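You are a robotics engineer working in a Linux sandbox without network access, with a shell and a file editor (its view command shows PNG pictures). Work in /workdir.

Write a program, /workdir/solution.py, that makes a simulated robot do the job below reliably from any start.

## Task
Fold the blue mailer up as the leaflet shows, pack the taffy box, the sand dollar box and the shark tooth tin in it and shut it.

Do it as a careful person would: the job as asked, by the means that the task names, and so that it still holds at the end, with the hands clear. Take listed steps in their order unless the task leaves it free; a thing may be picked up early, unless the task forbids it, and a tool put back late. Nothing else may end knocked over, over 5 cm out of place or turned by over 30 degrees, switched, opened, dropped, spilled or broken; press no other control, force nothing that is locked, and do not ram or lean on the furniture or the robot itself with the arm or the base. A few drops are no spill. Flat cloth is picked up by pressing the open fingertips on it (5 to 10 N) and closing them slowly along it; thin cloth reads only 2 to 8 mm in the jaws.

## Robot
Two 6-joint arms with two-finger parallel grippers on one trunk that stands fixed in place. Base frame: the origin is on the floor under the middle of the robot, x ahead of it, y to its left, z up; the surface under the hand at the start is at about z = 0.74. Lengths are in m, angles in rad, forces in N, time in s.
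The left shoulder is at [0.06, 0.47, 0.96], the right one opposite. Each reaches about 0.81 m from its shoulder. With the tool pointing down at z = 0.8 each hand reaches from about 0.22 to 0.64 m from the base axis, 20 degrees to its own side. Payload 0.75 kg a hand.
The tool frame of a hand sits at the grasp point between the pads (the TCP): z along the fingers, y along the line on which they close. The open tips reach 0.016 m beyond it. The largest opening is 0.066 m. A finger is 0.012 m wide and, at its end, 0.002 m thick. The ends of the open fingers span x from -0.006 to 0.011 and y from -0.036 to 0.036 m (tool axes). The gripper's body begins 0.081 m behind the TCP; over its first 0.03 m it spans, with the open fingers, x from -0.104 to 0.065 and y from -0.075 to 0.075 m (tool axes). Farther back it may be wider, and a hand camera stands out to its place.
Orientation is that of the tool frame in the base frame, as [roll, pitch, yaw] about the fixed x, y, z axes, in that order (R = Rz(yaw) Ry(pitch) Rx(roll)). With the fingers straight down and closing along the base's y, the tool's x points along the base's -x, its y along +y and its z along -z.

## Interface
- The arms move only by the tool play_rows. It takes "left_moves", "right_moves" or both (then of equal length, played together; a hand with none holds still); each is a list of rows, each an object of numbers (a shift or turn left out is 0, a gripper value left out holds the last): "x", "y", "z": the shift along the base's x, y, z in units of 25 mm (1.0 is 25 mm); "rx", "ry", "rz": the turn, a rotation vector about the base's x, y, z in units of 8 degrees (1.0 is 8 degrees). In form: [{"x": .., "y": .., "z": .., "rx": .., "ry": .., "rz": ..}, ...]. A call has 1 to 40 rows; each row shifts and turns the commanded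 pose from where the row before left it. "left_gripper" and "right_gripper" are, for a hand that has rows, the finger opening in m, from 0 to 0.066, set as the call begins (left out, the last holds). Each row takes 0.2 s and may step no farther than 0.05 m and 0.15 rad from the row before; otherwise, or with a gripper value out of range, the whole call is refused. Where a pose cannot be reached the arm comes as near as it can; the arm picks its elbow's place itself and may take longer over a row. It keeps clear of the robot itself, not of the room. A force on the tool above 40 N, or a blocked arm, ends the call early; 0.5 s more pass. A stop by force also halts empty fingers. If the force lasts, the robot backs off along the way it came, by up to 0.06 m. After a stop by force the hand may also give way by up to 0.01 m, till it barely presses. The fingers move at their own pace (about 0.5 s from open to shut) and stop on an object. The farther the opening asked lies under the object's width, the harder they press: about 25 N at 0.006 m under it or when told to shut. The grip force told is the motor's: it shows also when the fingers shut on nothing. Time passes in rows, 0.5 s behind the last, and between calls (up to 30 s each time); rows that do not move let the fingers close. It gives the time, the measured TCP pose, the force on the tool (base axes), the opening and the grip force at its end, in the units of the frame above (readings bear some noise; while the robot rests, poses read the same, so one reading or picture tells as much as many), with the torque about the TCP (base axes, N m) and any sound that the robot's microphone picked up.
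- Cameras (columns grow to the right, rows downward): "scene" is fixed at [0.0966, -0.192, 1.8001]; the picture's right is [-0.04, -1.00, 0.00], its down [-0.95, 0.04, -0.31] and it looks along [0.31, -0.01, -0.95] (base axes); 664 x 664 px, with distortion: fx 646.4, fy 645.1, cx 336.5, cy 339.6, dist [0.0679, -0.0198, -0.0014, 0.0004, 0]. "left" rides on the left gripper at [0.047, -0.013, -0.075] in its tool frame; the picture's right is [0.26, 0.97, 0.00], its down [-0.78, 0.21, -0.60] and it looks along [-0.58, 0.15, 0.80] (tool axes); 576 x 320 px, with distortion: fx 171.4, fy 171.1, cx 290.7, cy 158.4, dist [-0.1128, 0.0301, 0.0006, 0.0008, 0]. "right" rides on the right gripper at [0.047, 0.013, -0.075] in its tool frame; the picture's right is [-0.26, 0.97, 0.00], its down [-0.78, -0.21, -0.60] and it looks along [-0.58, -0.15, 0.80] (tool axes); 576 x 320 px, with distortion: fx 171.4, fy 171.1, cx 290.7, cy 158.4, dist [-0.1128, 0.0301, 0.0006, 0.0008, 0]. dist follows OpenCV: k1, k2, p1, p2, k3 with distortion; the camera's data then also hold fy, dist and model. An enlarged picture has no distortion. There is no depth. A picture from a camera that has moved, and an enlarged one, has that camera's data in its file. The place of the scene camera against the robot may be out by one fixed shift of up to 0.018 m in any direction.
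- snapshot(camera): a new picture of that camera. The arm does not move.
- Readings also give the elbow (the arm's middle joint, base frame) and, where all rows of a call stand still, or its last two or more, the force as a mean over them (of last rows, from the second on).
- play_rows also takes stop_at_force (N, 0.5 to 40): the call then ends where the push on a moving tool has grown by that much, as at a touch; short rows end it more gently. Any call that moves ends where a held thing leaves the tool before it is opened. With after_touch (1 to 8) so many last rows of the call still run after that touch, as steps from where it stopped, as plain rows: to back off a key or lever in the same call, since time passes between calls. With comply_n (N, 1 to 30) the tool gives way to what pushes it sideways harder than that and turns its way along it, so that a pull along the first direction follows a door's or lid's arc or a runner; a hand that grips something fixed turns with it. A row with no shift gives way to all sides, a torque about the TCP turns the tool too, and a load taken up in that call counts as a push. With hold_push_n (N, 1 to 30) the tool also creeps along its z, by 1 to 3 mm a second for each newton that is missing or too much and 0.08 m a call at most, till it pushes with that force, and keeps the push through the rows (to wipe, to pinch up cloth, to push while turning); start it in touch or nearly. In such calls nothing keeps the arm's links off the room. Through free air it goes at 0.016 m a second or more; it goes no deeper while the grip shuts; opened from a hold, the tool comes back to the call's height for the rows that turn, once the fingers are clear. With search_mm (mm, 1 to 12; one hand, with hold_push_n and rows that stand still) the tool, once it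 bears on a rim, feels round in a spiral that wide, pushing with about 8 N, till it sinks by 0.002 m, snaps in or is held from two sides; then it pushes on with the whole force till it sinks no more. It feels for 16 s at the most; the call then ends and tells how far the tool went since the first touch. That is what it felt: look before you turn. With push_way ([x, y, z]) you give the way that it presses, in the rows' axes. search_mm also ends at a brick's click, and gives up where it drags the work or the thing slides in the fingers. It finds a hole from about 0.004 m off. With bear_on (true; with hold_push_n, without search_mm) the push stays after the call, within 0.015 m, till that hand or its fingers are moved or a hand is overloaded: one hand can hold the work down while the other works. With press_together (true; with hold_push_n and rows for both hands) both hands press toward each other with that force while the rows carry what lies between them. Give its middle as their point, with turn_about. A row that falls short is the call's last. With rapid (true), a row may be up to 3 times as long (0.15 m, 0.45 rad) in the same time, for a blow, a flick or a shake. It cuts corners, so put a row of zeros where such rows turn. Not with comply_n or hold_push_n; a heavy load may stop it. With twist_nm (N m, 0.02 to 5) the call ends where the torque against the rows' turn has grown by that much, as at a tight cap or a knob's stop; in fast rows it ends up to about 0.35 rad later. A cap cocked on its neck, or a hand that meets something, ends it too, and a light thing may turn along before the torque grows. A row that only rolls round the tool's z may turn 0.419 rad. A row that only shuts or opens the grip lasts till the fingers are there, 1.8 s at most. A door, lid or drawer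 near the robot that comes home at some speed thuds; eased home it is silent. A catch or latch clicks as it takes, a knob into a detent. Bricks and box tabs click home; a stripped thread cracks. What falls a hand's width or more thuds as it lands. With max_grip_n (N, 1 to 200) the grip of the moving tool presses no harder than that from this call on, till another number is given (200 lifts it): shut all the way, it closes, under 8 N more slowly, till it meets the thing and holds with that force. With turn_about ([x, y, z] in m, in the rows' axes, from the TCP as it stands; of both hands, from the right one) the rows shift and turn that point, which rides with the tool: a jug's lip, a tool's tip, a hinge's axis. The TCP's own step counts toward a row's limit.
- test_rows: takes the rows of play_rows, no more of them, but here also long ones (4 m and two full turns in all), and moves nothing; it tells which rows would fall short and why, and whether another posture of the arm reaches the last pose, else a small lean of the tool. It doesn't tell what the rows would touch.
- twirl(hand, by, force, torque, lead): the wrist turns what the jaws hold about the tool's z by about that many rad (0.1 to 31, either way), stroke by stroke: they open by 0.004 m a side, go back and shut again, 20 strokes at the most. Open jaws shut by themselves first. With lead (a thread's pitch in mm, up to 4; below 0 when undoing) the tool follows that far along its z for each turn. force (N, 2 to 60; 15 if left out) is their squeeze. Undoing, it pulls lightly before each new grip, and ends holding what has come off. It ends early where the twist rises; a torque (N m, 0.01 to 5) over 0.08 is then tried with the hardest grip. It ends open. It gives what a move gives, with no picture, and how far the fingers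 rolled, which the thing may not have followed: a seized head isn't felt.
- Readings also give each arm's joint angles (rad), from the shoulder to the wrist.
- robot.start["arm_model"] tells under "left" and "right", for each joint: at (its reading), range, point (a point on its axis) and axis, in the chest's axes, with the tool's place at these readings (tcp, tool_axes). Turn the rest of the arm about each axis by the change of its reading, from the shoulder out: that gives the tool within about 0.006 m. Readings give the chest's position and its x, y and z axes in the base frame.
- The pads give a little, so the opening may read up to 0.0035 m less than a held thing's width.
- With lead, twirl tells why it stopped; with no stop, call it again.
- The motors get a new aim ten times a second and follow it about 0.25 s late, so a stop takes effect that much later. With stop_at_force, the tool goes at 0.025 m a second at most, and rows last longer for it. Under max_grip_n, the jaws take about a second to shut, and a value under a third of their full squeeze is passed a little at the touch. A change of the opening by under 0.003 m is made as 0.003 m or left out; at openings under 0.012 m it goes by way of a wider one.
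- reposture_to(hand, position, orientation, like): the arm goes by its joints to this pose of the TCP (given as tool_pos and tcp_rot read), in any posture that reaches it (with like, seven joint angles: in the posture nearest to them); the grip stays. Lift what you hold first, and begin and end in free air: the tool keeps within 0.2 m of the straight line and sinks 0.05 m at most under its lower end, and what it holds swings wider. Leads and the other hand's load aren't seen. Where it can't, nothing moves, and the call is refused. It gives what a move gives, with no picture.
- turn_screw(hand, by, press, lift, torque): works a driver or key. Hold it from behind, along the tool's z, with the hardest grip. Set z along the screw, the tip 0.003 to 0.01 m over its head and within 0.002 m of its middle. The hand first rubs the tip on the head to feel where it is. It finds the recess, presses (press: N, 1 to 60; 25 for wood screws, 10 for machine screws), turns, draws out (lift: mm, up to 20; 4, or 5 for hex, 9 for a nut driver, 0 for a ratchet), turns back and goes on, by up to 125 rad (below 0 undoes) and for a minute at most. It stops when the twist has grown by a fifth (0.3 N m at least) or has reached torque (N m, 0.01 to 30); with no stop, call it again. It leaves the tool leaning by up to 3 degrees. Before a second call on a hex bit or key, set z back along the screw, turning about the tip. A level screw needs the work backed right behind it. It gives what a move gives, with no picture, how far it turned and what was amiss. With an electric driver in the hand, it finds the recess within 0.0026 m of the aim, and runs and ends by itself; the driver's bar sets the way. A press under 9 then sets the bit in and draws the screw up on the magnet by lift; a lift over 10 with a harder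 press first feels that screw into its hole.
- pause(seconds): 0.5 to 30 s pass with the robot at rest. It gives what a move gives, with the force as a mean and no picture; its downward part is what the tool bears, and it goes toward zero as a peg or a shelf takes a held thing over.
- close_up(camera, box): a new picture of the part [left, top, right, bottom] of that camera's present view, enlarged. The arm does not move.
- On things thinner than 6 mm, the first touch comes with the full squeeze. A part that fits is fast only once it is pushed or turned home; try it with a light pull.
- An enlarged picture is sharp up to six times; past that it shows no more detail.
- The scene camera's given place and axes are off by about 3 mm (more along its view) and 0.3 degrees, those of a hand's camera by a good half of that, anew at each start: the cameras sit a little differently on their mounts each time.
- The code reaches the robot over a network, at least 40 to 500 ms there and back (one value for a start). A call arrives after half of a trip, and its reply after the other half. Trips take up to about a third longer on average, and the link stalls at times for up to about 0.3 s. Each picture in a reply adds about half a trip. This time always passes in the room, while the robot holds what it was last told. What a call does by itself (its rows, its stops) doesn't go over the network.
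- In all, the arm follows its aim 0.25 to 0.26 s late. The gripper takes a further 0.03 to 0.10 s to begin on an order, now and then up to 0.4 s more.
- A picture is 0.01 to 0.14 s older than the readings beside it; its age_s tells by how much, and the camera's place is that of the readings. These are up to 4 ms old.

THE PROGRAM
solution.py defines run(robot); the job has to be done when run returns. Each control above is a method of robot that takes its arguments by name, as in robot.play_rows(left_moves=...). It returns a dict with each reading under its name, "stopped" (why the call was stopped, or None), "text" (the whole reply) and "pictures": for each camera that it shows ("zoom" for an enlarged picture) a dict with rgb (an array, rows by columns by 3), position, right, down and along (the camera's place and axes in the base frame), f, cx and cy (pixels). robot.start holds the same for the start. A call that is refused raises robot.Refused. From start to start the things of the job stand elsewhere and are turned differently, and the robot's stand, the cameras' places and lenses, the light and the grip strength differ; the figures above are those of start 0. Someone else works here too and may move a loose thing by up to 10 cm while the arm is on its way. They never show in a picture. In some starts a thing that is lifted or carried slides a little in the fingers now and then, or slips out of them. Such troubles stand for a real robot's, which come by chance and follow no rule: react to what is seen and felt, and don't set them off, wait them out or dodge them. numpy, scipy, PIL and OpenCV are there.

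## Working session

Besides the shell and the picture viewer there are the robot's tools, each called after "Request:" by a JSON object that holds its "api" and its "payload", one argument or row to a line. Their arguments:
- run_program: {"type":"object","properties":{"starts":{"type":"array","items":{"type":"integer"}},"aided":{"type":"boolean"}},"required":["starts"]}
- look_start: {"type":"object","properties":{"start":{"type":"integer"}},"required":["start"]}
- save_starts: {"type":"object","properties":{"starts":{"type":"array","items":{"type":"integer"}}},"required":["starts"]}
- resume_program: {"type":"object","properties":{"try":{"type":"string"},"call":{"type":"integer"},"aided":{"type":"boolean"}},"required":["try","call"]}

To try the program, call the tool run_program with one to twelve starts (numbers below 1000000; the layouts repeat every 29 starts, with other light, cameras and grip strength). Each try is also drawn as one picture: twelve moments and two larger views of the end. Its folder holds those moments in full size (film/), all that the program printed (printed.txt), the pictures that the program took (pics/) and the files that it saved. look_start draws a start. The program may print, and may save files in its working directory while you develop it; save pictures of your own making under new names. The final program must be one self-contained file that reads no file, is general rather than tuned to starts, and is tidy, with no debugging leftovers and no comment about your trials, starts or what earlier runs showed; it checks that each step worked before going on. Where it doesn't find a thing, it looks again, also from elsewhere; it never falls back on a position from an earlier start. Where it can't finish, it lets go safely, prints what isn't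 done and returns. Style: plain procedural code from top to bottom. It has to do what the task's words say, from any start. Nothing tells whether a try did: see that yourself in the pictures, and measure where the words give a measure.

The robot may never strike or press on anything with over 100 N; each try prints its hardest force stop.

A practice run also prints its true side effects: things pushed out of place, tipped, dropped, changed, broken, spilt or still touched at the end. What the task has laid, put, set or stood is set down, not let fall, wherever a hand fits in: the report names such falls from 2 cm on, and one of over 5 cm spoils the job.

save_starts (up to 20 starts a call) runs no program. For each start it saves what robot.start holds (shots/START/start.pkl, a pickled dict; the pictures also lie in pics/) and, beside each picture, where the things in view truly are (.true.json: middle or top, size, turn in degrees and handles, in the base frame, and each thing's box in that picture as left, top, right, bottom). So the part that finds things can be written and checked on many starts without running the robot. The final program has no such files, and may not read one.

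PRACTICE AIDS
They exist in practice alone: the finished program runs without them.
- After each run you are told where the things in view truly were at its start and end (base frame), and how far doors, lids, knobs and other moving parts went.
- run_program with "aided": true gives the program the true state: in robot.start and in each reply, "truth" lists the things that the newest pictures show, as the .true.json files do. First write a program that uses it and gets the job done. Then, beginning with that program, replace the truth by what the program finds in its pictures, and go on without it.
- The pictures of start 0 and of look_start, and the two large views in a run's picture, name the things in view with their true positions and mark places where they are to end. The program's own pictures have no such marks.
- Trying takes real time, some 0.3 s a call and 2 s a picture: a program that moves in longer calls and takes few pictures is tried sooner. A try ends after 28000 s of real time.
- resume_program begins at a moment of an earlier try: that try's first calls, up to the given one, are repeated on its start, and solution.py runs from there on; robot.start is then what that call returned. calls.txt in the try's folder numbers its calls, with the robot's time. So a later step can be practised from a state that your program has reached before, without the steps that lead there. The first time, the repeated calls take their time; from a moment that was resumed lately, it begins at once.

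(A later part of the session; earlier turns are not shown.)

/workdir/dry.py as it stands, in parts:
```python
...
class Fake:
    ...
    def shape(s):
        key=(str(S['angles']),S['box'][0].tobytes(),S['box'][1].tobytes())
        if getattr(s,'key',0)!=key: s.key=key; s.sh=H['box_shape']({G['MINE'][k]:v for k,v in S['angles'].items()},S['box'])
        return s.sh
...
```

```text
truly, at the end (base frame, m): blue mailer middle [0.388, -0.001, 0.742], turned -89.0 degrees; blue mailer right wall top middle [0.39, -0.086, 0.799], turned to 94.9 degrees (shut 90.0, open 0.0); blue mailer left wall top middle [0.386, 0.084, 0.8], turned to 88.2 degrees (shut 90.0, open 0.0); blue mailer right outer wall middle [0.39, -0.089, 0.771], turned to 89.5 degrees (shut 90.0, open 0.0); blue mailer left outer wall middle [0.386, 0.088, 0.771], turned to 89.5 degrees (shut 90.0, open 0.0); blue mailer right inner wall middle [0.39, -0.082, 0.771], turned to 84.3 degrees (shut 90.0, open 0.0); blue mailer right lid wing middle [0.39, -0.075, 0.776], turned to 99.2 degrees (shut 90.0, open 0.0); blue mailer left inner wall middle [0.386, 0.08, 0.772], turned to 91.0 degrees (shut 90.0, open 0.0); blue mailer left lid wing middle [0.388, 0.074, 0.776], turned to 94.8 degrees (shut 90.0, open 0.0); blue mailer lid middle [0.388, -0.001, 0.797], turned to 91.4 degrees (shut 90.0, open 0.0); blue mailer back wall middle [0.439, 0.0, 0.771], turned to 91.1 degrees (shut 90.0, open 0.0); blue mailer front wall middle [0.336, -0.002, 0.77], turned to 89.3 degrees (shut 90.0, open 0.0); blue mailer tuck flap middle [0.339, -0.002, 0.769], turned to 88.1 degrees (shut 90.0, open 0.0); leaflet middle [0.709, -0.43, 0.873], turned -90.0 degrees
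truly, parts that move: blue mailer tuck flap turns from 90 (shut) to 0 (open) degrees: -0 at the start, -0 to 119 on the way, 88.1 at the end; blue mailer right front ear turns from 90 (shut) to 0 (open) degrees: -0 at the start, -38.8 to 162.6 on the way, 89.4 at the end; blue mailer right outer wall turns from 90 (shut) to 0 (open) degrees: -0 at the start, -0 to 90 on the way, 89.5 at the end; blue mailer right wall top turns from 90 (shut) to 0 (open) degrees: -0 at the start, -0.8 to 98.3 on the way, 94.9 at the end; blue mailer right lid wing turns from 90 (shut) to 0 (open) degrees: 0 at the start, -0.5 to 172 on the way, 99.2 at the end; blue mailer right inner wall turns from 90 (shut) to 0 (open) degrees: -0 at the start, -0 to 110.3 on the way, 84.3 at the end; blue mailer lid turns from 90 (shut) to 0 (open) degrees: -0 at the start, -49.7 to 91.5 on the way, 91.4 at the end; blue mailer front wall turns from 90 (shut) to 0 (open) degrees: 0 at the start, 0 to 149.5 on the way, 89.3 at the end
setting the sand dollar box aside: sand dollar box is not in the fingers

start 3016: the program ran to its end; ended at 1138 s after 637 calls; force stops 0; side effects: none; picture: runs/074_start3016/film.png
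truly, at the start (base frame, m): blue mailer middle [0.372, -0.078, 0.741], turned -104.0 degrees; taffy box middle [0.661, 0.109, 0.748], turned -152.0 degrees; blue mailer inside top [0.376, -0.079, 0.743], turned -104.0 degrees; sand dollar box middle [0.573, -0.296, 0.748], turned 48.0 degrees; shark tooth tin middle [0.446, -0.342, 0.748], turned -26.0 degrees; blue mailer right inner wall middle [0.327, -0.254, 0.741], turned to -0.0 degrees (shut 90.0, open 0.0); blue mailer right wall top middle [0.335, -0.223, 0.741], turned to -0.0 degrees (shut 90.0, open 0.0); blue mailer right back ear middle [0.422, -0.202, 0.741], turned to 0.0 degrees (shut 90.0, open 0.0); blue mailer right outer wall middle [0.343, -0.192, 0.741], turned to -0.0 degrees (shut 90.0, open 0.0); blue mailer right lid wing middle [0.503, -0.213, 0.741], turned to 0.0 degrees (shut 90.0, open 0.0); blue mailer right front ear middle [0.269, -0.162, 0.741], turned to -0.0 degrees (shut 90.0, open 0.0); blue mailer left front ear middle [0.323, 0.046, 0.741], turned to -0.0 degrees (shut 90.0, open 0.0); blue mailer back wall middle [0.45, -0.098, 0.741], turned to -0.0 degrees (shut 90.0, open 0.0); blue mailer front wall middle [0.295, -0.058, 0.741], turned to 0.0 degrees (shut 90.0, open 0.0); blue mailer left outer wall middle [0.402, 0.036, 0.741], turned to -0.0 degrees (shut 90.0, open 0.0); blue mailer lid middle [0.527, -0.118, 0.741], turned to -0.0 degrees (shut 90.0, open 0.0)
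truly, at the end (base frame, m): blue mailer middle [0.389, -0.006, 0.742], turned -90.0 degrees; blue mailer right wall top middle [0.39, -0.091, 0.799], turned to 94.9 degrees (shut 90.0, open 0.0); blue mailer left wall top middle [0.389, 0.079, 0.8], turned to 86.7 degrees (shut 90.0, open 0.0); blue mailer right outer wall middle [0.39, -0.094, 0.771], turned to 89.5 degrees (shut 90.0, open 0.0); blue mailer right inner wall middle [0.39, -0.087, 0.771], turned to 84.3 degrees (shut 90.0, open 0.0); blue mailer left outer wall middle [0.389, 0.083, 0.771], turned to 89.5 degrees (shut 90.0, open 0.0); blue mailer right lid wing middle [0.391, -0.08, 0.776], turned to 98.9 degrees (shut 90.0, open 0.0); blue mailer right front ear middle [0.36, -0.091, 0.769], turned to 89.4 degrees (shut 90.0, open 0.0); blue mailer left inner wall middle [0.389, 0.075, 0.772], turned to 92.6 degrees (shut 90.0, open 0.0); blue mailer left lid wing middle [0.39, 0.069, 0.776], turned to 94.5 degrees (shut 90.0, open 0.0); blue mailer lid middle [0.39, -0.006, 0.797], turned to 91.4 degrees (shut 90.0, open 0.0); blue mailer back wall middle [0.44, -0.006, 0.771], turned to 91.2 degrees (shut 90.0, open 0.0); blue mailer front wall middle [0.338, -0.006, 0.77], turned to 89.3 degrees (shut 90.0, open 0.0); blue mailer tuck flap middle [0.341, -0.006, 0.769], turned to 88.1 degrees (shut 90.0, open 0.0); leaflet middle [0.737, -0.461, 0.873], turned -91.0 degrees
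truly, parts that move: blue mailer right inner wall turns from 90 (shut) to 0 (open) degrees: -0 at the start, -0 to 110.8 on the way, 84.3 at the end; blue mailer right wall top turns from 90 (shut) to 0 (open) degrees: -0 at the start, -0.9 to 98 on the way, 94.9 at the end; blue mailer right back ear turns from 90 (shut) to 0 (open) degrees: 0 at the start, -43.7 to 152 on the way, 89.5 at the end; blue mailer right outer wall turns from 90 (shut) to 0 (open) degrees: -0 at the start, -0 to 90.4 on the way, 89.5 at the end; blue mailer right lid wing turns from 90 (shut) to 0 (open) degrees: 0 at the start, -0.1 to 172 on the way, 98.9 at the end; blue mailer right front ear turns from 90 (shut) to 0 (open) degrees: -0 at the start, -34 to 159.4 on the way, 89.4 at the end; blue mailer left front ear turns from 90 (shut) to 0 (open) degrees: -0 at the start, -34 to 157.9 on the way, 89.4 at the end; blue mailer back wall turns from 90 (shut) to 0 (open) degrees: -0 at the start, -0 to 150.7 on the way, 91.2 at the end
packing the shark tooth tin: shark tooth tin is not in the fingers

start 3017: the program ran to its end; ended at 1170 s after 606 calls; force stops 0; side effects: none; picture: runs/074_start3017/film.png
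truly, at the start (base frame, m): blue mailer middle [0.301, 0.025, 0.741], turned -98.0 degrees; taffy box middle [0.581, 0.207, 0.748], turned 9.0 degrees; blue mailer inside top [0.305, 0.024, 0.743], turned -98.0 degrees; sand dollar box middle [0.573, -0.121, 0.748], turned 35.0 degrees; shark tooth tin middle [0.399, -0.212, 0.748], turned -67.0 degrees; blue mailer right wall top middle [0.281, -0.124, 0.741], turned to -0.0 degrees (shut 90.0, open 0.0); blue mailer right inner wall middle [0.276, -0.155, 0.741], turned to -0.0 degrees (shut 90.0, open 0.0); blue mailer right outer wall middle [0.285, -0.091, 0.741], turned to -0.0 degrees (shut 90.0, open 0.0); blue mailer right back ear middle [0.365, -0.092, 0.741], turned to 0.0 degrees (shut 90.0, open 0.0); blue mailer right lid wing middle [0.446, -0.094, 0.741], turned to 0.0 degrees (shut 90.0, open 0.0); blue mailer right front ear middle [0.208, -0.071, 0.741], turned to -0.0 degrees (shut 90.0, open 0.0); blue mailer left outer wall middle [0.317, 0.141, 0.741], turned to -0.0 degrees (shut 90.0, open 0.0); blue mailer left wall top middle [0.321, 0.173, 0.741], turned to -0.0 degrees (shut 90.0, open 0.0); blue mailer left back ear middle [0.394, 0.121, 0.741], turned to 0.0 degrees (shut 90.0, open 0.0); blue mailer back wall middle [0.381, 0.014, 0.741], turned to -0.0 degrees (shut 90.0, open 0.0); blue mailer left inner wall middle [0.326, 0.205, 0.741], turned to -0.0 degrees (shut 90.0, open 0.0)
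truly, at the end (base frame, m): blue mailer middle [0.388, 0.003, 0.742], turned -89.0 degrees; blue mailer left wall top middle [0.385, 0.089, 0.799], turned to 94.7 degrees (shut 90.0, open 0.0); blue mailer right wall top middle [0.39, -0.082, 0.799], turned to 94.9 degrees (shut 90.0, open 0.0); blue mailer left outer wall middle [0.385, 0.092, 0.771], turned to 89.5 degrees (shut 90.0, open 0.0); blue mailer left inner wall middle [0.386, 0.085, 0.771], turned to 84.6 degrees (shut 90.0, open 0.0); blue mailer left lid wing middle [0.387, 0.078, 0.776], turned to 97.1 degrees (shut 90.0, open 0.0); blue mailer right outer wall middle [0.39, -0.085, 0.771], turned to 89.5 degrees (shut 90.0, open 0.0); blue mailer right front ear middle [0.36, -0.082, 0.769], turned to 89.4 degrees (shut 90.0, open 0.0); blue mailer right inner wall middle [0.39, -0.078, 0.771], turned to 84.3 degrees (shut 90.0, open 0.0); blue mailer right lid wing middle [0.391, -0.07, 0.776], turned to 99.6 degrees (shut 90.0, open 0.0); blue mailer lid middle [0.388, 0.003, 0.797], turned to 91.5 degrees (shut 90.0, open 0.0); blue mailer back wall middle [0.439, 0.005, 0.771], turned to 91.1 degrees (shut 90.0, open 0.0); blue mailer front wall middle [0.336, 0.002, 0.77], turned to 89.3 degrees (shut 90.0, open 0.0); blue mailer tuck flap middle [0.339, 0.002, 0.769], turned to 88.1 degrees (shut 90.0, open 0.0); leaflet middle [0.749, -0.389, 0.873], turned -88.0 degrees
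truly, parts that move: blue mailer right wall top turns from 90 (shut) to 0 (open) degrees: -0 at the start, -0.9 to 98.3 on the way, 94.9 at the end; blue mailer right inner wall turns from 90 (shut) to 0 (open) degrees: -0 at the start, -0.1 to 110.5 on the way, 84.3 at the end; blue mailer right outer wall turns from 90 (shut) to 0 (open) degrees: -0 at the start, -0 to 90 on the way, 89.5 at the end; blue mailer right back ear turns from 90 (shut) to 0 (open) degrees: 0 at the start, -28.9 to 154.4 on the way, 89.5 at the end; blue mailer right lid wing turns from 90 (shut) to 0 (open) degrees: 0 at the start, -0.3 to 172 on the way, 99.6 at the end; blue mailer right front ear turns from 90 (shut) to 0 (open) degrees: -0 at the start, -27.9 to 157.1 on the way, 89.4 at the end; blue mailer left outer wall turns from 90 (shut) to 0 (open) degrees: -0 at the start, -0 to 90.4 on the way, 89.5 at the end; blue mailer left wall top turns from 90 (shut) to 0 (open) degrees: -0 at the start, -0 to 98.1 on the way, 94.7 at the end

start 3018: the program ran to its end; ended at 1265 s after 628 calls; force stops 0; side effects: none; picture: runs/074_start3018/film.png
truly, at the start (base frame, m): blue mailer middle [0.338, -0.085, 0.741], turned -115.0 degrees; taffy box middle [0.454, 0.247, 0.748], turned -49.0 degrees; blue mailer inside top [0.342, -0.087, 0.743], turned -115.0 degrees; sand dollar box middle [0.36, -0.357, 0.748], turned -151.0 degrees; shark tooth tin middle [0.433, -0.461, 0.748], turned 50.0 degrees; blue mailer right inner wall middle [0.261, -0.25, 0.741], turned to -0.0 degrees (shut 90.0, open 0.0); blue mailer right back ear middle [0.364, -0.216, 0.741], turned to 0.0 degrees (shut 90.0, open 0.0); blue mailer right wall top middle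 [0.275, -0.221, 0.741], turned to -0.0 degrees (shut 90.0, open 0.0); blue mailer right lid wing middle [0.441, -0.242, 0.741], turned to 0.0 degrees (shut 90.0, open 0.0); blue mailer right outer wall middle [0.288, -0.192, 0.741], turned to -0.0 degrees (shut 90.0, open 0.0); blue mailer left front ear middle [0.312, 0.046, 0.741], turned to -0.0 degrees (shut 90.0, open 0.0); blue mailer front wall middle [0.265, -0.051, 0.741], turned to 0.0 degrees (shut 90.0, open 0.0); blue mailer left outer wall middle [0.388, 0.021, 0.741], turned to -0.0 degrees (shut 90.0, open 0.0); blue mailer left wall top middle [0.402, 0.051, 0.741], turned to -0.0 degrees (shut 90.0, open 0.0); blue mailer left inner wall middle [0.415, 0.079, 0.741], turned to -0.0 degrees (shut 90.0, open 0.0); blue mailer right front ear middle [0.221, -0.149, 0.741], turned to -0.0 degrees (shut 90.0, open 0.0)
truly, at the end (base frame, m): blue mailer middle [0.398, -0.005, 0.742], turned -93.0 degrees; blue mailer right wall top middle [0.394, -0.09, 0.799], turned to 94.9 degrees (shut 90.0, open 0.0); blue mailer left wall top middle [0.402, 0.08, 0.799], turned to 94.7 degrees (shut 90.0, open 0.0); blue mailer right outer wall middle [0.394, -0.093, 0.771], turned to 89.5 degrees (shut 90.0, open 0.0); blue mailer left outer wall middle [0.402, 0.084, 0.771], turned to 89.5 degrees (shut 90.0, open 0.0); blue mailer right inner wall middle [0.394, -0.086, 0.771], turned to 84.3 degrees (shut 90.0, open 0.0); blue mailer left inner wall middle [0.402, 0.077, 0.771], turned to 84.5 degrees (shut 90.0, open 0.0); blue mailer right lid wing middle [0.396, -0.078, 0.777], turned to 99.8 degrees (shut 90.0, open 0.0); blue mailer left lid wing middle [0.403, 0.07, 0.776], turned to 96.8 degrees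 (shut 90.0, open 0.0); blue mailer right front ear middle [0.365, -0.088, 0.769], turned to 89.4 degrees (shut 90.0, open 0.0); blue mailer lid middle [0.399, -0.005, 0.797], turned to 91.3 degrees (shut 90.0, open 0.0); blue mailer front wall middle [0.346, -0.002, 0.77], turned to 89.3 degrees (shut 90.0, open 0.0); blue mailer tuck flap middle [0.349, -0.002, 0.77], turned to 88.2 degrees (shut 90.0, open 0.0); blue mailer back wall middle [0.449, -0.007, 0.771], turned to 91.1 degrees (shut 90.0, open 0.0); leaflet middle [0.669, -0.461, 0.873], turned -93.0 degrees
truly, parts that move: blue mailer right inner wall turns from 90 (shut) to 0 (open) degrees: -0 at the start, -0 to 110.9 on the way, 84.3 at the end; blue mailer right back ear turns from 90 (shut) to 0 (open) degrees: 0 at the start, -29.3 to 153.6 on the way, 89.5 at the end; blue mailer right wall top turns from 90 (shut) to 0 (open) degrees: -0 at the start, -0.7 to 98.3 on the way, 94.9 at the end; blue mailer right lid wing turns from 90 (shut) to 0 (open) degrees: 0 at the start, -0.6 to 172 on the way, 99.8 at the end; blue mailer right outer wall turns from 90 (shut) to 0 (open) degrees: -0 at the start, -0 to 90 on the way, 89.5 at the end; blue mailer left front ear turns from 90 (shut) to 0 (open) degrees: -0 at the start, -28.4 to 161.7 on the way, 89.4 at the end; blue mailer front wall turns from 90 (shut) to 0 (open) degrees: 0 at the start, 0 to 147.1 on the way, 89.3 at the end; blue mailer left outer wall turns from 90 (shut) to 0 (open) degrees: -0 at the start, -0 to 90.4 on the way, 89.5 at the end
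setting the sand dollar box aside: sand dollar box is not in the fingers

start 3019: the program ran to its end; ended at 981 s after 596 calls; force stops 0; side effects: none; picture: runs/074_start3019/film.png
truly, at the start (base frame, m): blue mailer middle [0.395, 0.099, 0.741], turned -62.0 degrees; taffy box middle [0.527, 0.357, 0.748], turned -113.0 degrees; blue mailer inside top [0.399, 0.1, 0.743], turned -62.0 degrees; sand dollar box middle [0.529, -0.196, 0.748], turned 26.0 degrees; shark tooth tin middle [0.426, -0.177, 0.748], turned -113.0 degrees; blue mailer left front ear middle [0.275, 0.157, 0.741], turned to -0.0 degrees (shut 90.0, open 0.0); blue mailer left outer wall middle [0.34, 0.203, 0.741], turned to -0.0 degrees (shut 90.0, open 0.0); blue mailer front wall middle [0.324, 0.061, 0.741], turned to 0.0 degrees (shut 90.0, open 0.0); blue mailer left wall top middle [0.325, 0.231, 0.741], turned to -0.0 degrees (shut 90.0, open 0.0); blue mailer right front ear middle [0.375, -0.033, 0.741], turned to -0.0 degrees (shut 90.0, open 0.0); blue mailer left inner wall middle [0.311, 0.259, 0.741], turned to -0.0 degrees (shut 90.0, open 0.0); blue mailer left back ear middle [0.415, 0.23, 0.741], turned to 0.0 degrees (shut 90.0, open 0.0); blue mailer back wall middle [0.466, 0.136, 0.741], turned to -0.0 degrees (shut 90.0, open 0.0); blue mailer right outer wall middle [0.45, -0.006, 0.741], turned to -0.0 degrees (shut 90.0, open 0.0); blue mailer right wall top middle [0.465, -0.034, 0.741], turned to -0.0 degrees (shut 90.0, open 0.0); blue mailer right inner wall middle [0.479, -0.062, 0.741], turned to -0.0 degrees (shut 90.0, open 0.0)
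truly, at the end (base frame, m): blue mailer middle [0.387, 0.003, 0.742], turned -91.0 degrees; blue mailer right wall top middle [0.385, -0.082, 0.799], turned to 94.9 degrees (shut 90.0, open 0.0); blue mailer left wall top middle [0.389, 0.088, 0.799], turned to 92.5 degrees (shut 90.0, open 0.0); blue mailer right outer wall middle [0.385, -0.085, 0.771], turned to 89.5 degrees (shut 90.0, open 0.0); blue mailer left outer wall middle [0.389, 0.092, 0.771], turned to 89.5 degrees (shut 90.0, open 0.0); blue mailer right inner wall middle [0.385, -0.078, 0.771], turned to 84.3 degrees (shut 90.0, open 0.0); blue mailer right lid wing middle [0.386, -0.071, 0.776], turned to 98.6 degrees (shut 90.0, open 0.0); blue mailer left front ear middle [0.36, 0.089, 0.769], turned to 89.4 degrees (shut 90.0, open 0.0); blue mailer left lid wing middle [0.39, 0.079, 0.776], turned to 92.7 degrees (shut 90.0, open 0.0); blue mailer left inner wall middle [0.389, 0.085, 0.771], turned to 86.8 degrees (shut 90.0, open 0.0); blue mailer right front ear middle [0.356, -0.081, 0.769], turned to 89.4 degrees (shut 90.0, open 0.0); blue mailer lid middle [0.388, 0.003, 0.797], turned to 91.5 degrees (shut 90.0, open 0.0); blue mailer back wall middle [0.438, 0.002, 0.771], turned to 91.1 degrees (shut 90.0, open 0.0); blue mailer front wall middle [0.335, 0.004, 0.77], turned to 89.3 degrees (shut 90.0, open 0.0); blue mailer tuck flap middle [0.338, 0.004, 0.769], turned to 88.1 degrees (shut 90.0, open 0.0); leaflet middle [0.796, -0.319, 0.873], turned -93.0 degrees
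truly, parts that move: blue mailer left front ear turns from 90 (shut) to 0 (open) degrees: -0 at the start, -32.1 to 162.4 on the way, 89.4 at the end; blue mailer left outer wall turns from 90 (shut) to 0 (open) degrees: -0 at the start, -0 to 90 on the way, 89.5 at the end; blue mailer front wall turns from 90 (shut) to 0 (open) degrees: 0 at the start, 0 to 147.9 on the way, 89.3 at the end; blue mailer left wall top turns from 90 (shut) to 0 (open) degrees: -0 at the start, -0 to 98.7 on the way, 92.5 at the end; blue mailer right front ear turns from 90 (shut) to 0 (open) degrees: -0 at the start, -32.1 to 160.3 on the way, 89.4 at the end; blue mailer left inner wall turns from 90 (shut) to 0 (open) degrees: -0 at the start, -0 to 109.9 on the way, 86.8 at the end; blue mailer left back ear turns from 90 (shut) to 0 (open) degrees: 0 at the start, -51.2 to 155.6 on the way, 89.5 at the end; blue mailer back wall turns from 90 (shut) to 0 (open) degrees: -0 at the start, -0 to 152.8 on the way, 91.1 at the end
```

```bash
cd /workdir; cat > t35.py <<'E'
import sys,glob,cv2,numpy as np
A=[];B=[]
for d in sorted(glob.glob('runs/%s_*'%sys.argv[1])):
    fs=sorted(glob.glob(d+'/pics/*_zoom.png'),key=lambda f:int(f.split('/')[-1].split('_')[0]))
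    for L,f in ((A,fs[-5]),(B,fs[-1])):
        i=cv2.imread(f); h=i.shape[0]; i=cv2.resize(i[int(h*.27):int(h*.8),int(h*.22):int(h*.75)],(280,280),interpolation=cv2.INTER_AREA); cv2.putText(i,d[-4:],(4,18),0,.6,(0,0,255),2); L.append(i)
while len(A)%5: A.append(A[0]*0); B.append(A[0]*0)
cv2.imwrite(sys.argv[2],np.vstack([np.hstack(L[k:k+5]) for k in range(0,len(A),5) for L in (A,B)]))
E
python3 t35.py 074 m2.png
```

```text
(no output)
```

View /workdir/m2.png

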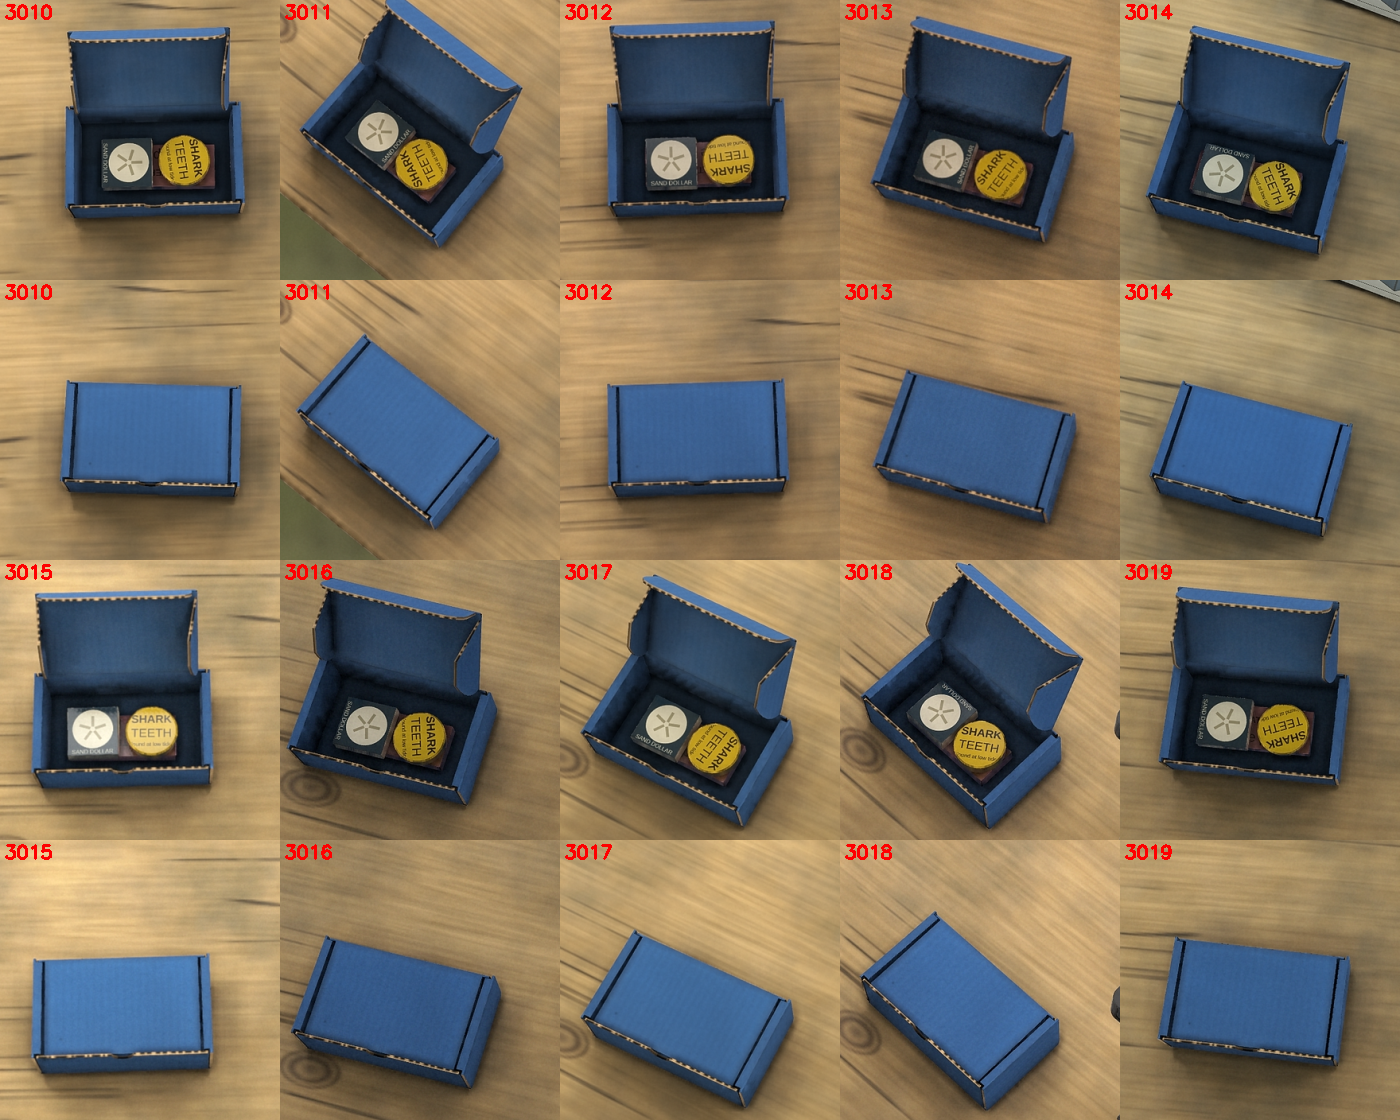

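```bash
cd /workdir && cmp solution.py old/final_3.py && echo same && wc solution.py && ls
```

```text
same
 1528  9767 70342 solution.py
B
F
L
V
__pycache__
act.py
col.pkl
core.py
dev.py
dg.py
dry.py
e30.py
e31.py
e32.py
e33.py
find.py
fit0.py
fold.py
geo.py
head.py
items.py
kin.py
lay.py
leaf.pkl
lib0.py
lid.py
m0.png
m1.png
m2.png
main.py
mk
mont.py
o1.txt
o2.txt
o3.txt
old
pics
rect.png
rect.py
runs
see.py
shots
solution.py
start.py
start0
t1.py
t10.py
t11.py
t12.py
t13.py
t14.py
t15.py
t16.py
t17.py
t18.py
t19.py
t2.py
t20.py
t21.py
t22.py
t23.py
t24.py
t25.py
t26.py
t27.py
t28.py
t29.py
t3.py
t31.py
t32.py
t33.py
t34.py
t35.py
t4.py
t5.py
t6.py
t7.py
t8.py
t9.py
tail.py
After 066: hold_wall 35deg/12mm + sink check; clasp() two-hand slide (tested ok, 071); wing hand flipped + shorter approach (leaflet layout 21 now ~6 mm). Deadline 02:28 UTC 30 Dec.
final_3 built (clasp, hold_wall 35deg, wing flip); next: unaided 3010-3019
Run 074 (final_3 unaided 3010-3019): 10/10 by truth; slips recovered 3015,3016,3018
```

Request:
{"api": "run_program", "payload": {
  "starts": [3020,3021,3022,3023,3024,3025,3026,3027,3028,3029]
}}

```text
start 3020: the program ran to its end; ended at 1155 s after 587 calls; force stops 0; side effects: none; picture: runs/075_start3020/film.png
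truly, at the start (base frame, m): blue mailer middle [0.362, 0.066, 0.741], turned -70.0 degrees; taffy box middle [0.662, 0.361, 0.748], turned -150.0 degrees; blue mailer inside top [0.365, 0.067, 0.743], turned -70.0 degrees; sand dollar box middle [0.605, -0.093, 0.748], turned 157.0 degrees; shark tooth tin middle [0.564, -0.316, 0.748], turned 138.0 degrees; blue mailer left back ear middle [0.399, 0.194, 0.741], turned to 0.0 degrees (shut 90.0, open 0.0); blue mailer left outer wall middle [0.321, 0.176, 0.741], turned to -0.0 degrees (shut 90.0, open 0.0); blue mailer left wall top middle [0.31, 0.207, 0.741], turned to -0.0 degrees (shut 90.0, open 0.0); blue mailer left lid wing middle [0.478, 0.213, 0.741], turned to 0.0 degrees (shut 90.0, open 0.0); blue mailer left inner wall middle [0.299, 0.236, 0.741], turned to -0.0 degrees (shut 90.0, open 0.0); blue mailer right inner wall middle [0.424, -0.104, 0.741], turned to -0.0 degrees (shut 90.0, open 0.0); blue mailer right wall top middle [0.413, -0.075, 0.741], turned to -0.0 degrees (shut 90.0, open 0.0); blue mailer right front ear middle [0.324, -0.062, 0.741], turned to -0.0 degrees (shut 90.0, open 0.0); blue mailer back wall middle [0.437, 0.094, 0.741], turned to -0.0 degrees (shut 90.0, open 0.0); blue mailer right outer wall middle [0.402, -0.044, 0.741], turned to -0.0 degrees (shut 90.0, open 0.0); blue mailer lid middle [0.511, 0.121, 0.741], turned to -0.0 degrees (shut 90.0, open 0.0)
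truly, at the end (base frame, m): blue mailer left wall top middle [0.382, 0.078, 0.8], turned to 87.8 degrees (shut 90.0, open 0.0); blue mailer right wall top middle [0.386, -0.093, 0.799], turned to 94.3 degrees (shut 90.0, open 0.0); blue mailer left outer wall middle [0.382, 0.081, 0.771], turned to 89.5 degrees (shut 90.0, open 0.0); blue mailer right outer wall middle [0.386, -0.096, 0.771], turned to 89.5 degrees (shut 90.0, open 0.0); blue mailer right inner wall middle [0.386, -0.089, 0.771], turned to 84.9 degrees (shut 90.0, open 0.0); blue mailer right lid wing middle [0.387, -0.082, 0.776], turned to 97.3 degrees (shut 90.0, open 0.0); blue mailer lid middle [0.385, -0.007, 0.797], turned to 91.5 degrees (shut 90.0, open 0.0); blue mailer back wall middle [0.435, -0.006, 0.771], turned to 91.1 degrees (shut 90.0, open 0.0); blue mailer front wall middle [0.332, -0.009, 0.77], turned to 89.3 degrees (shut 90.0, open 0.0); blue mailer tuck flap middle [0.335, -0.009, 0.77], turned to 88.1 degrees (shut 90.0, open 0.0); leaflet middle [0.78, -0.241, 0.873], turned -98.0 degrees
truly, parts that move: blue mailer left back ear turns from 90 (shut) to 0 (open) degrees: 0 at the start, -28 to 151.9 on the way, 89.5 at the end; blue mailer left outer wall turns from 90 (shut) to 0 (open) degrees: -0 at the start, -0 to 90.4 on the way, 89.5 at the end; blue mailer left wall top turns from 90 (shut) to 0 (open) degrees: -0 at the start, -0 to 98.2 on the way, 87.8 at the end; blue mailer left lid wing turns from 90 (shut) to 0 (open) degrees: 0 at the start, -27.9 to 172 on the way, 99.2 at the end; blue mailer left inner wall turns from 90 (shut) to 0 (open) degrees: -0 at the start, -0.1 to 110.9 on the way, 91.4 at the end; blue mailer right inner wall turns from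 90 (shut) to 0 (open) degrees: -0 at the start, -0 to 110.4 on the way, 84.9 at the end; blue mailer right wall top turns from 90 (shut) to 0 (open) degrees: -0 at the start, -0 to 98.7 on the way, 94.3 at the end; blue mailer right front ear turns from 90 (shut) to 0 (open) degrees: -0 at the start, -27.9 to 157.3 on the way, 89.4 at the end

start 3021: the program ran to its end; ended at 1101 s after 609 calls; force stops 0; side effects: none; picture: runs/075_start3021/film.png
truly, at the start (base frame, m): blue mailer middle [0.347, 0.17, 0.741], turned -59.0 degrees; taffy box middle [0.558, 0.411, 0.748], turned -7.0 degrees; blue mailer inside top [0.351, 0.172, 0.743], turned -59.0 degrees; sand dollar box middle [0.571, -0.111, 0.748], turned 136.0 degrees; shark tooth tin middle [0.551, 0.046, 0.748], turned 118.0 degrees; blue mailer right front ear middle [0.335, 0.037, 0.741], turned to -0.0 degrees (shut 90.0, open 0.0); blue mailer right inner wall middle [0.441, 0.015, 0.741], turned to -0.0 degrees (shut 90.0, open 0.0); blue mailer right wall top middle [0.425, 0.042, 0.741], turned to -0.0 degrees (shut 90.0, open 0.0); blue mailer right outer wall middle [0.408, 0.069, 0.741], turned to -0.0 degrees (shut 90.0, open 0.0); blue mailer left lid wing middle [0.433, 0.336, 0.741], turned to 0.0 degrees (shut 90.0, open 0.0); blue mailer front wall middle [0.279, 0.128, 0.741], turned to 0.0 degrees (shut 90.0, open 0.0); blue mailer left back ear middle [0.359, 0.303, 0.741], turned to 0.0 degrees (shut 90.0, open 0.0); blue mailer right back ear middle [0.47, 0.119, 0.741], turned to 0.0 degrees (shut 90.0, open 0.0); blue mailer lid middle [0.484, 0.252, 0.741], turned to -0.0 degrees (shut 90.0, open 0.0); blue mailer left outer wall middle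 [0.286, 0.27, 0.741], turned to -0.0 degrees (shut 90.0, open 0.0); blue mailer left wall top middle [0.27, 0.298, 0.741], turned to -0.0 degrees (shut 90.0, open 0.0)
truly, at the end (base frame, m): blue mailer middle [0.391, 0.005, 0.742], turned -91.0 degrees; blue mailer left wall top middle [0.393, 0.09, 0.8], turned to 87.1 degrees (shut 90.0, open 0.0); blue mailer right wall top middle [0.39, -0.08, 0.799], turned to 94.9 degrees (shut 90.0, open 0.0); blue mailer left outer wall middle [0.393, 0.093, 0.771], turned to 89.5 degrees (shut 90.0, open 0.0); blue mailer left inner wall middle [0.393, 0.086, 0.772], turned to 92.2 degrees (shut 90.0, open 0.0); blue mailer left front ear middle [0.364, 0.09, 0.769], turned to 89.4 degrees (shut 90.0, open 0.0); blue mailer left lid wing middle [0.394, 0.08, 0.776], turned to 95.9 degrees (shut 90.0, open 0.0); blue mailer right outer wall middle [0.39, -0.084, 0.771], turned to 89.5 degrees (shut 90.0, open 0.0); blue mailer right inner wall middle [0.39, -0.077, 0.771], turned to 84.3 degrees (shut 90.0, open 0.0); blue mailer right lid wing middle [0.391, -0.069, 0.776], turned to 99.0 degrees (shut 90.0, open 0.0); blue mailer lid middle [0.392, 0.005, 0.797], turned to 91.4 degrees (shut 90.0, open 0.0); blue mailer front wall middle [0.339, 0.006, 0.77], turned to 89.3 degrees (shut 90.0, open 0.0); blue mailer tuck flap middle [0.342, 0.006, 0.769], turned to 88.1 degrees (shut 90.0, open 0.0); blue mailer back wall middle [0.442, 0.004, 0.771], turned to 91.2 degrees (shut 90.0, open 0.0); leaflet middle [0.803, -0.267, 0.873], turned -91.0 degrees
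truly, parts that move: blue mailer right front ear turns from 90 (shut) to 0 (open) degrees: -0 at the start, -43.6 to 157.5 on the way, 89.4 at the end; blue mailer right inner wall turns from 90 (shut) to 0 (open) degrees: -0 at the start, -0 to 110.3 on the way, 84.3 at the end; blue mailer right wall top turns from 90 (shut) to 0 (open) degrees: -0 at the start, -0.8 to 98.3 on the way, 94.9 at the end; blue mailer right outer wall turns from 90 (shut) to 0 (open) degrees: -0 at the start, -0 to 90 on the way, 89.5 at the end; blue mailer left lid wing turns from 90 (shut) to 0 (open) degrees: 0 at the start, -23.9 to 167.3 on the way, 95.9 at the end; blue mailer front wall turns from 90 (shut) to 0 (open) degrees: 0 at the start, -0.1 to 150.6 on the way, 89.3 at the end; blue mailer left back ear turns from 90 (shut) to 0 (open) degrees: 0 at the start, -33.4 to 154.6 on the way, 89.5 at the end; blue mailer right back ear turns from 90 (shut) to 0 (open) degrees: 0 at the start, -33.4 to 154.5 on the way, 89.5 at the end
packing the shark tooth tin: shark tooth tin is not in the fingers

start 3022: the program ran to its end; ended at 967 s after 602 calls; force stops 0; side effects: none; picture: runs/075_start3022/film.png
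truly, at the start (base frame, m): blue mailer middle [0.275, -0.023, 0.741], turned -102.0 degrees; taffy box middle [0.587, 0.196, 0.748], turned -101.0 degrees; blue mailer inside top [0.279, -0.023, 0.743], turned -102.0 degrees; sand dollar box middle [0.533, -0.246, 0.748], turned 100.0 degrees; shark tooth tin middle [0.306, -0.369, 0.748], turned -122.0 degrees; blue mailer right lid wing middle [0.411, -0.151, 0.741], turned to 0.0 degrees (shut 90.0, open 0.0); leaflet middle [0.716, -0.323, 0.873], turned -90.0 degrees; blue mailer right back ear middle [0.331, -0.144, 0.741], turned to 0.0 degrees (shut 90.0, open 0.0); blue mailer tuck flap middle [0.505, -0.07, 0.741], turned to -0.0 degrees (shut 90.0, open 0.0); blue mailer lid middle [0.431, -0.055, 0.741], turned to -0.0 degrees (shut 90.0, open 0.0); blue mailer left outer wall middle [0.298, 0.093, 0.741], turned to -0.0 degrees (shut 90.0, open 0.0); blue mailer right inner wall middle [0.238, -0.2, 0.741], turned to -0.0 degrees (shut 90.0, open 0.0); blue mailer left wall top middle [0.305, 0.124, 0.741], turned to -0.0 degrees (shut 90.0, open 0.0); blue mailer left front ear middle [0.219, 0.099, 0.741], turned to -0.0 degrees (shut 90.0, open 0.0); blue mailer right wall top middle [0.245, -0.169, 0.741], turned to -0.0 degrees (shut 90.0, open 0.0); blue mailer left back ear middle [0.374, 0.067, 0.741], turned to 0.0 degrees (shut 90.0, open 0.0)
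truly, at the end (base frame, m): blue mailer middle [0.389, 0.003, 0.742], turned -91.0 degrees; blue mailer left wall top middle [0.39, 0.088, 0.8], turned to 89.0 degrees (shut 90.0, open 0.0); blue mailer right wall top middle [0.388, -0.083, 0.799], turned to 94.9 degrees (shut 90.0, open 0.0); blue mailer left outer wall middle [0.39, 0.091, 0.771], turned to 89.5 degrees (shut 90.0, open 0.0); blue mailer right outer wall middle [0.388, -0.086, 0.771], turned to 89.5 degrees (shut 90.0, open 0.0); blue mailer left inner wall middle [0.39, 0.084, 0.771], turned to 90.3 degrees (shut 90.0, open 0.0); blue mailer left lid wing middle [0.391, 0.078, 0.776], turned to 95.0 degrees (shut 90.0, open 0.0); blue mailer right inner wall middle [0.388, -0.079, 0.771], turned to 84.3 degrees (shut 90.0, open 0.0); blue mailer right lid wing middle [0.389, -0.071, 0.776], turned to 98.6 degrees (shut 90.0, open 0.0); blue mailer right front ear middle [0.358, -0.082, 0.769], turned to 89.4 degrees (shut 90.0, open 0.0); blue mailer lid middle [0.389, 0.003, 0.797], turned to 91.5 degrees (shut 90.0, open 0.0); blue mailer front wall middle [0.337, 0.003, 0.77], turned to 89.3 degrees (shut 90.0, open 0.0); blue mailer tuck flap middle [0.34, 0.003, 0.77], turned to 88.1 degrees (shut 90.0, open 0.0); blue mailer back wall middle [0.44, 0.002, 0.771], turned to 91.1 degrees (shut 90.0, open 0.0); leaflet middle [0.716, -0.323, 0.873], turned -90.0 degrees
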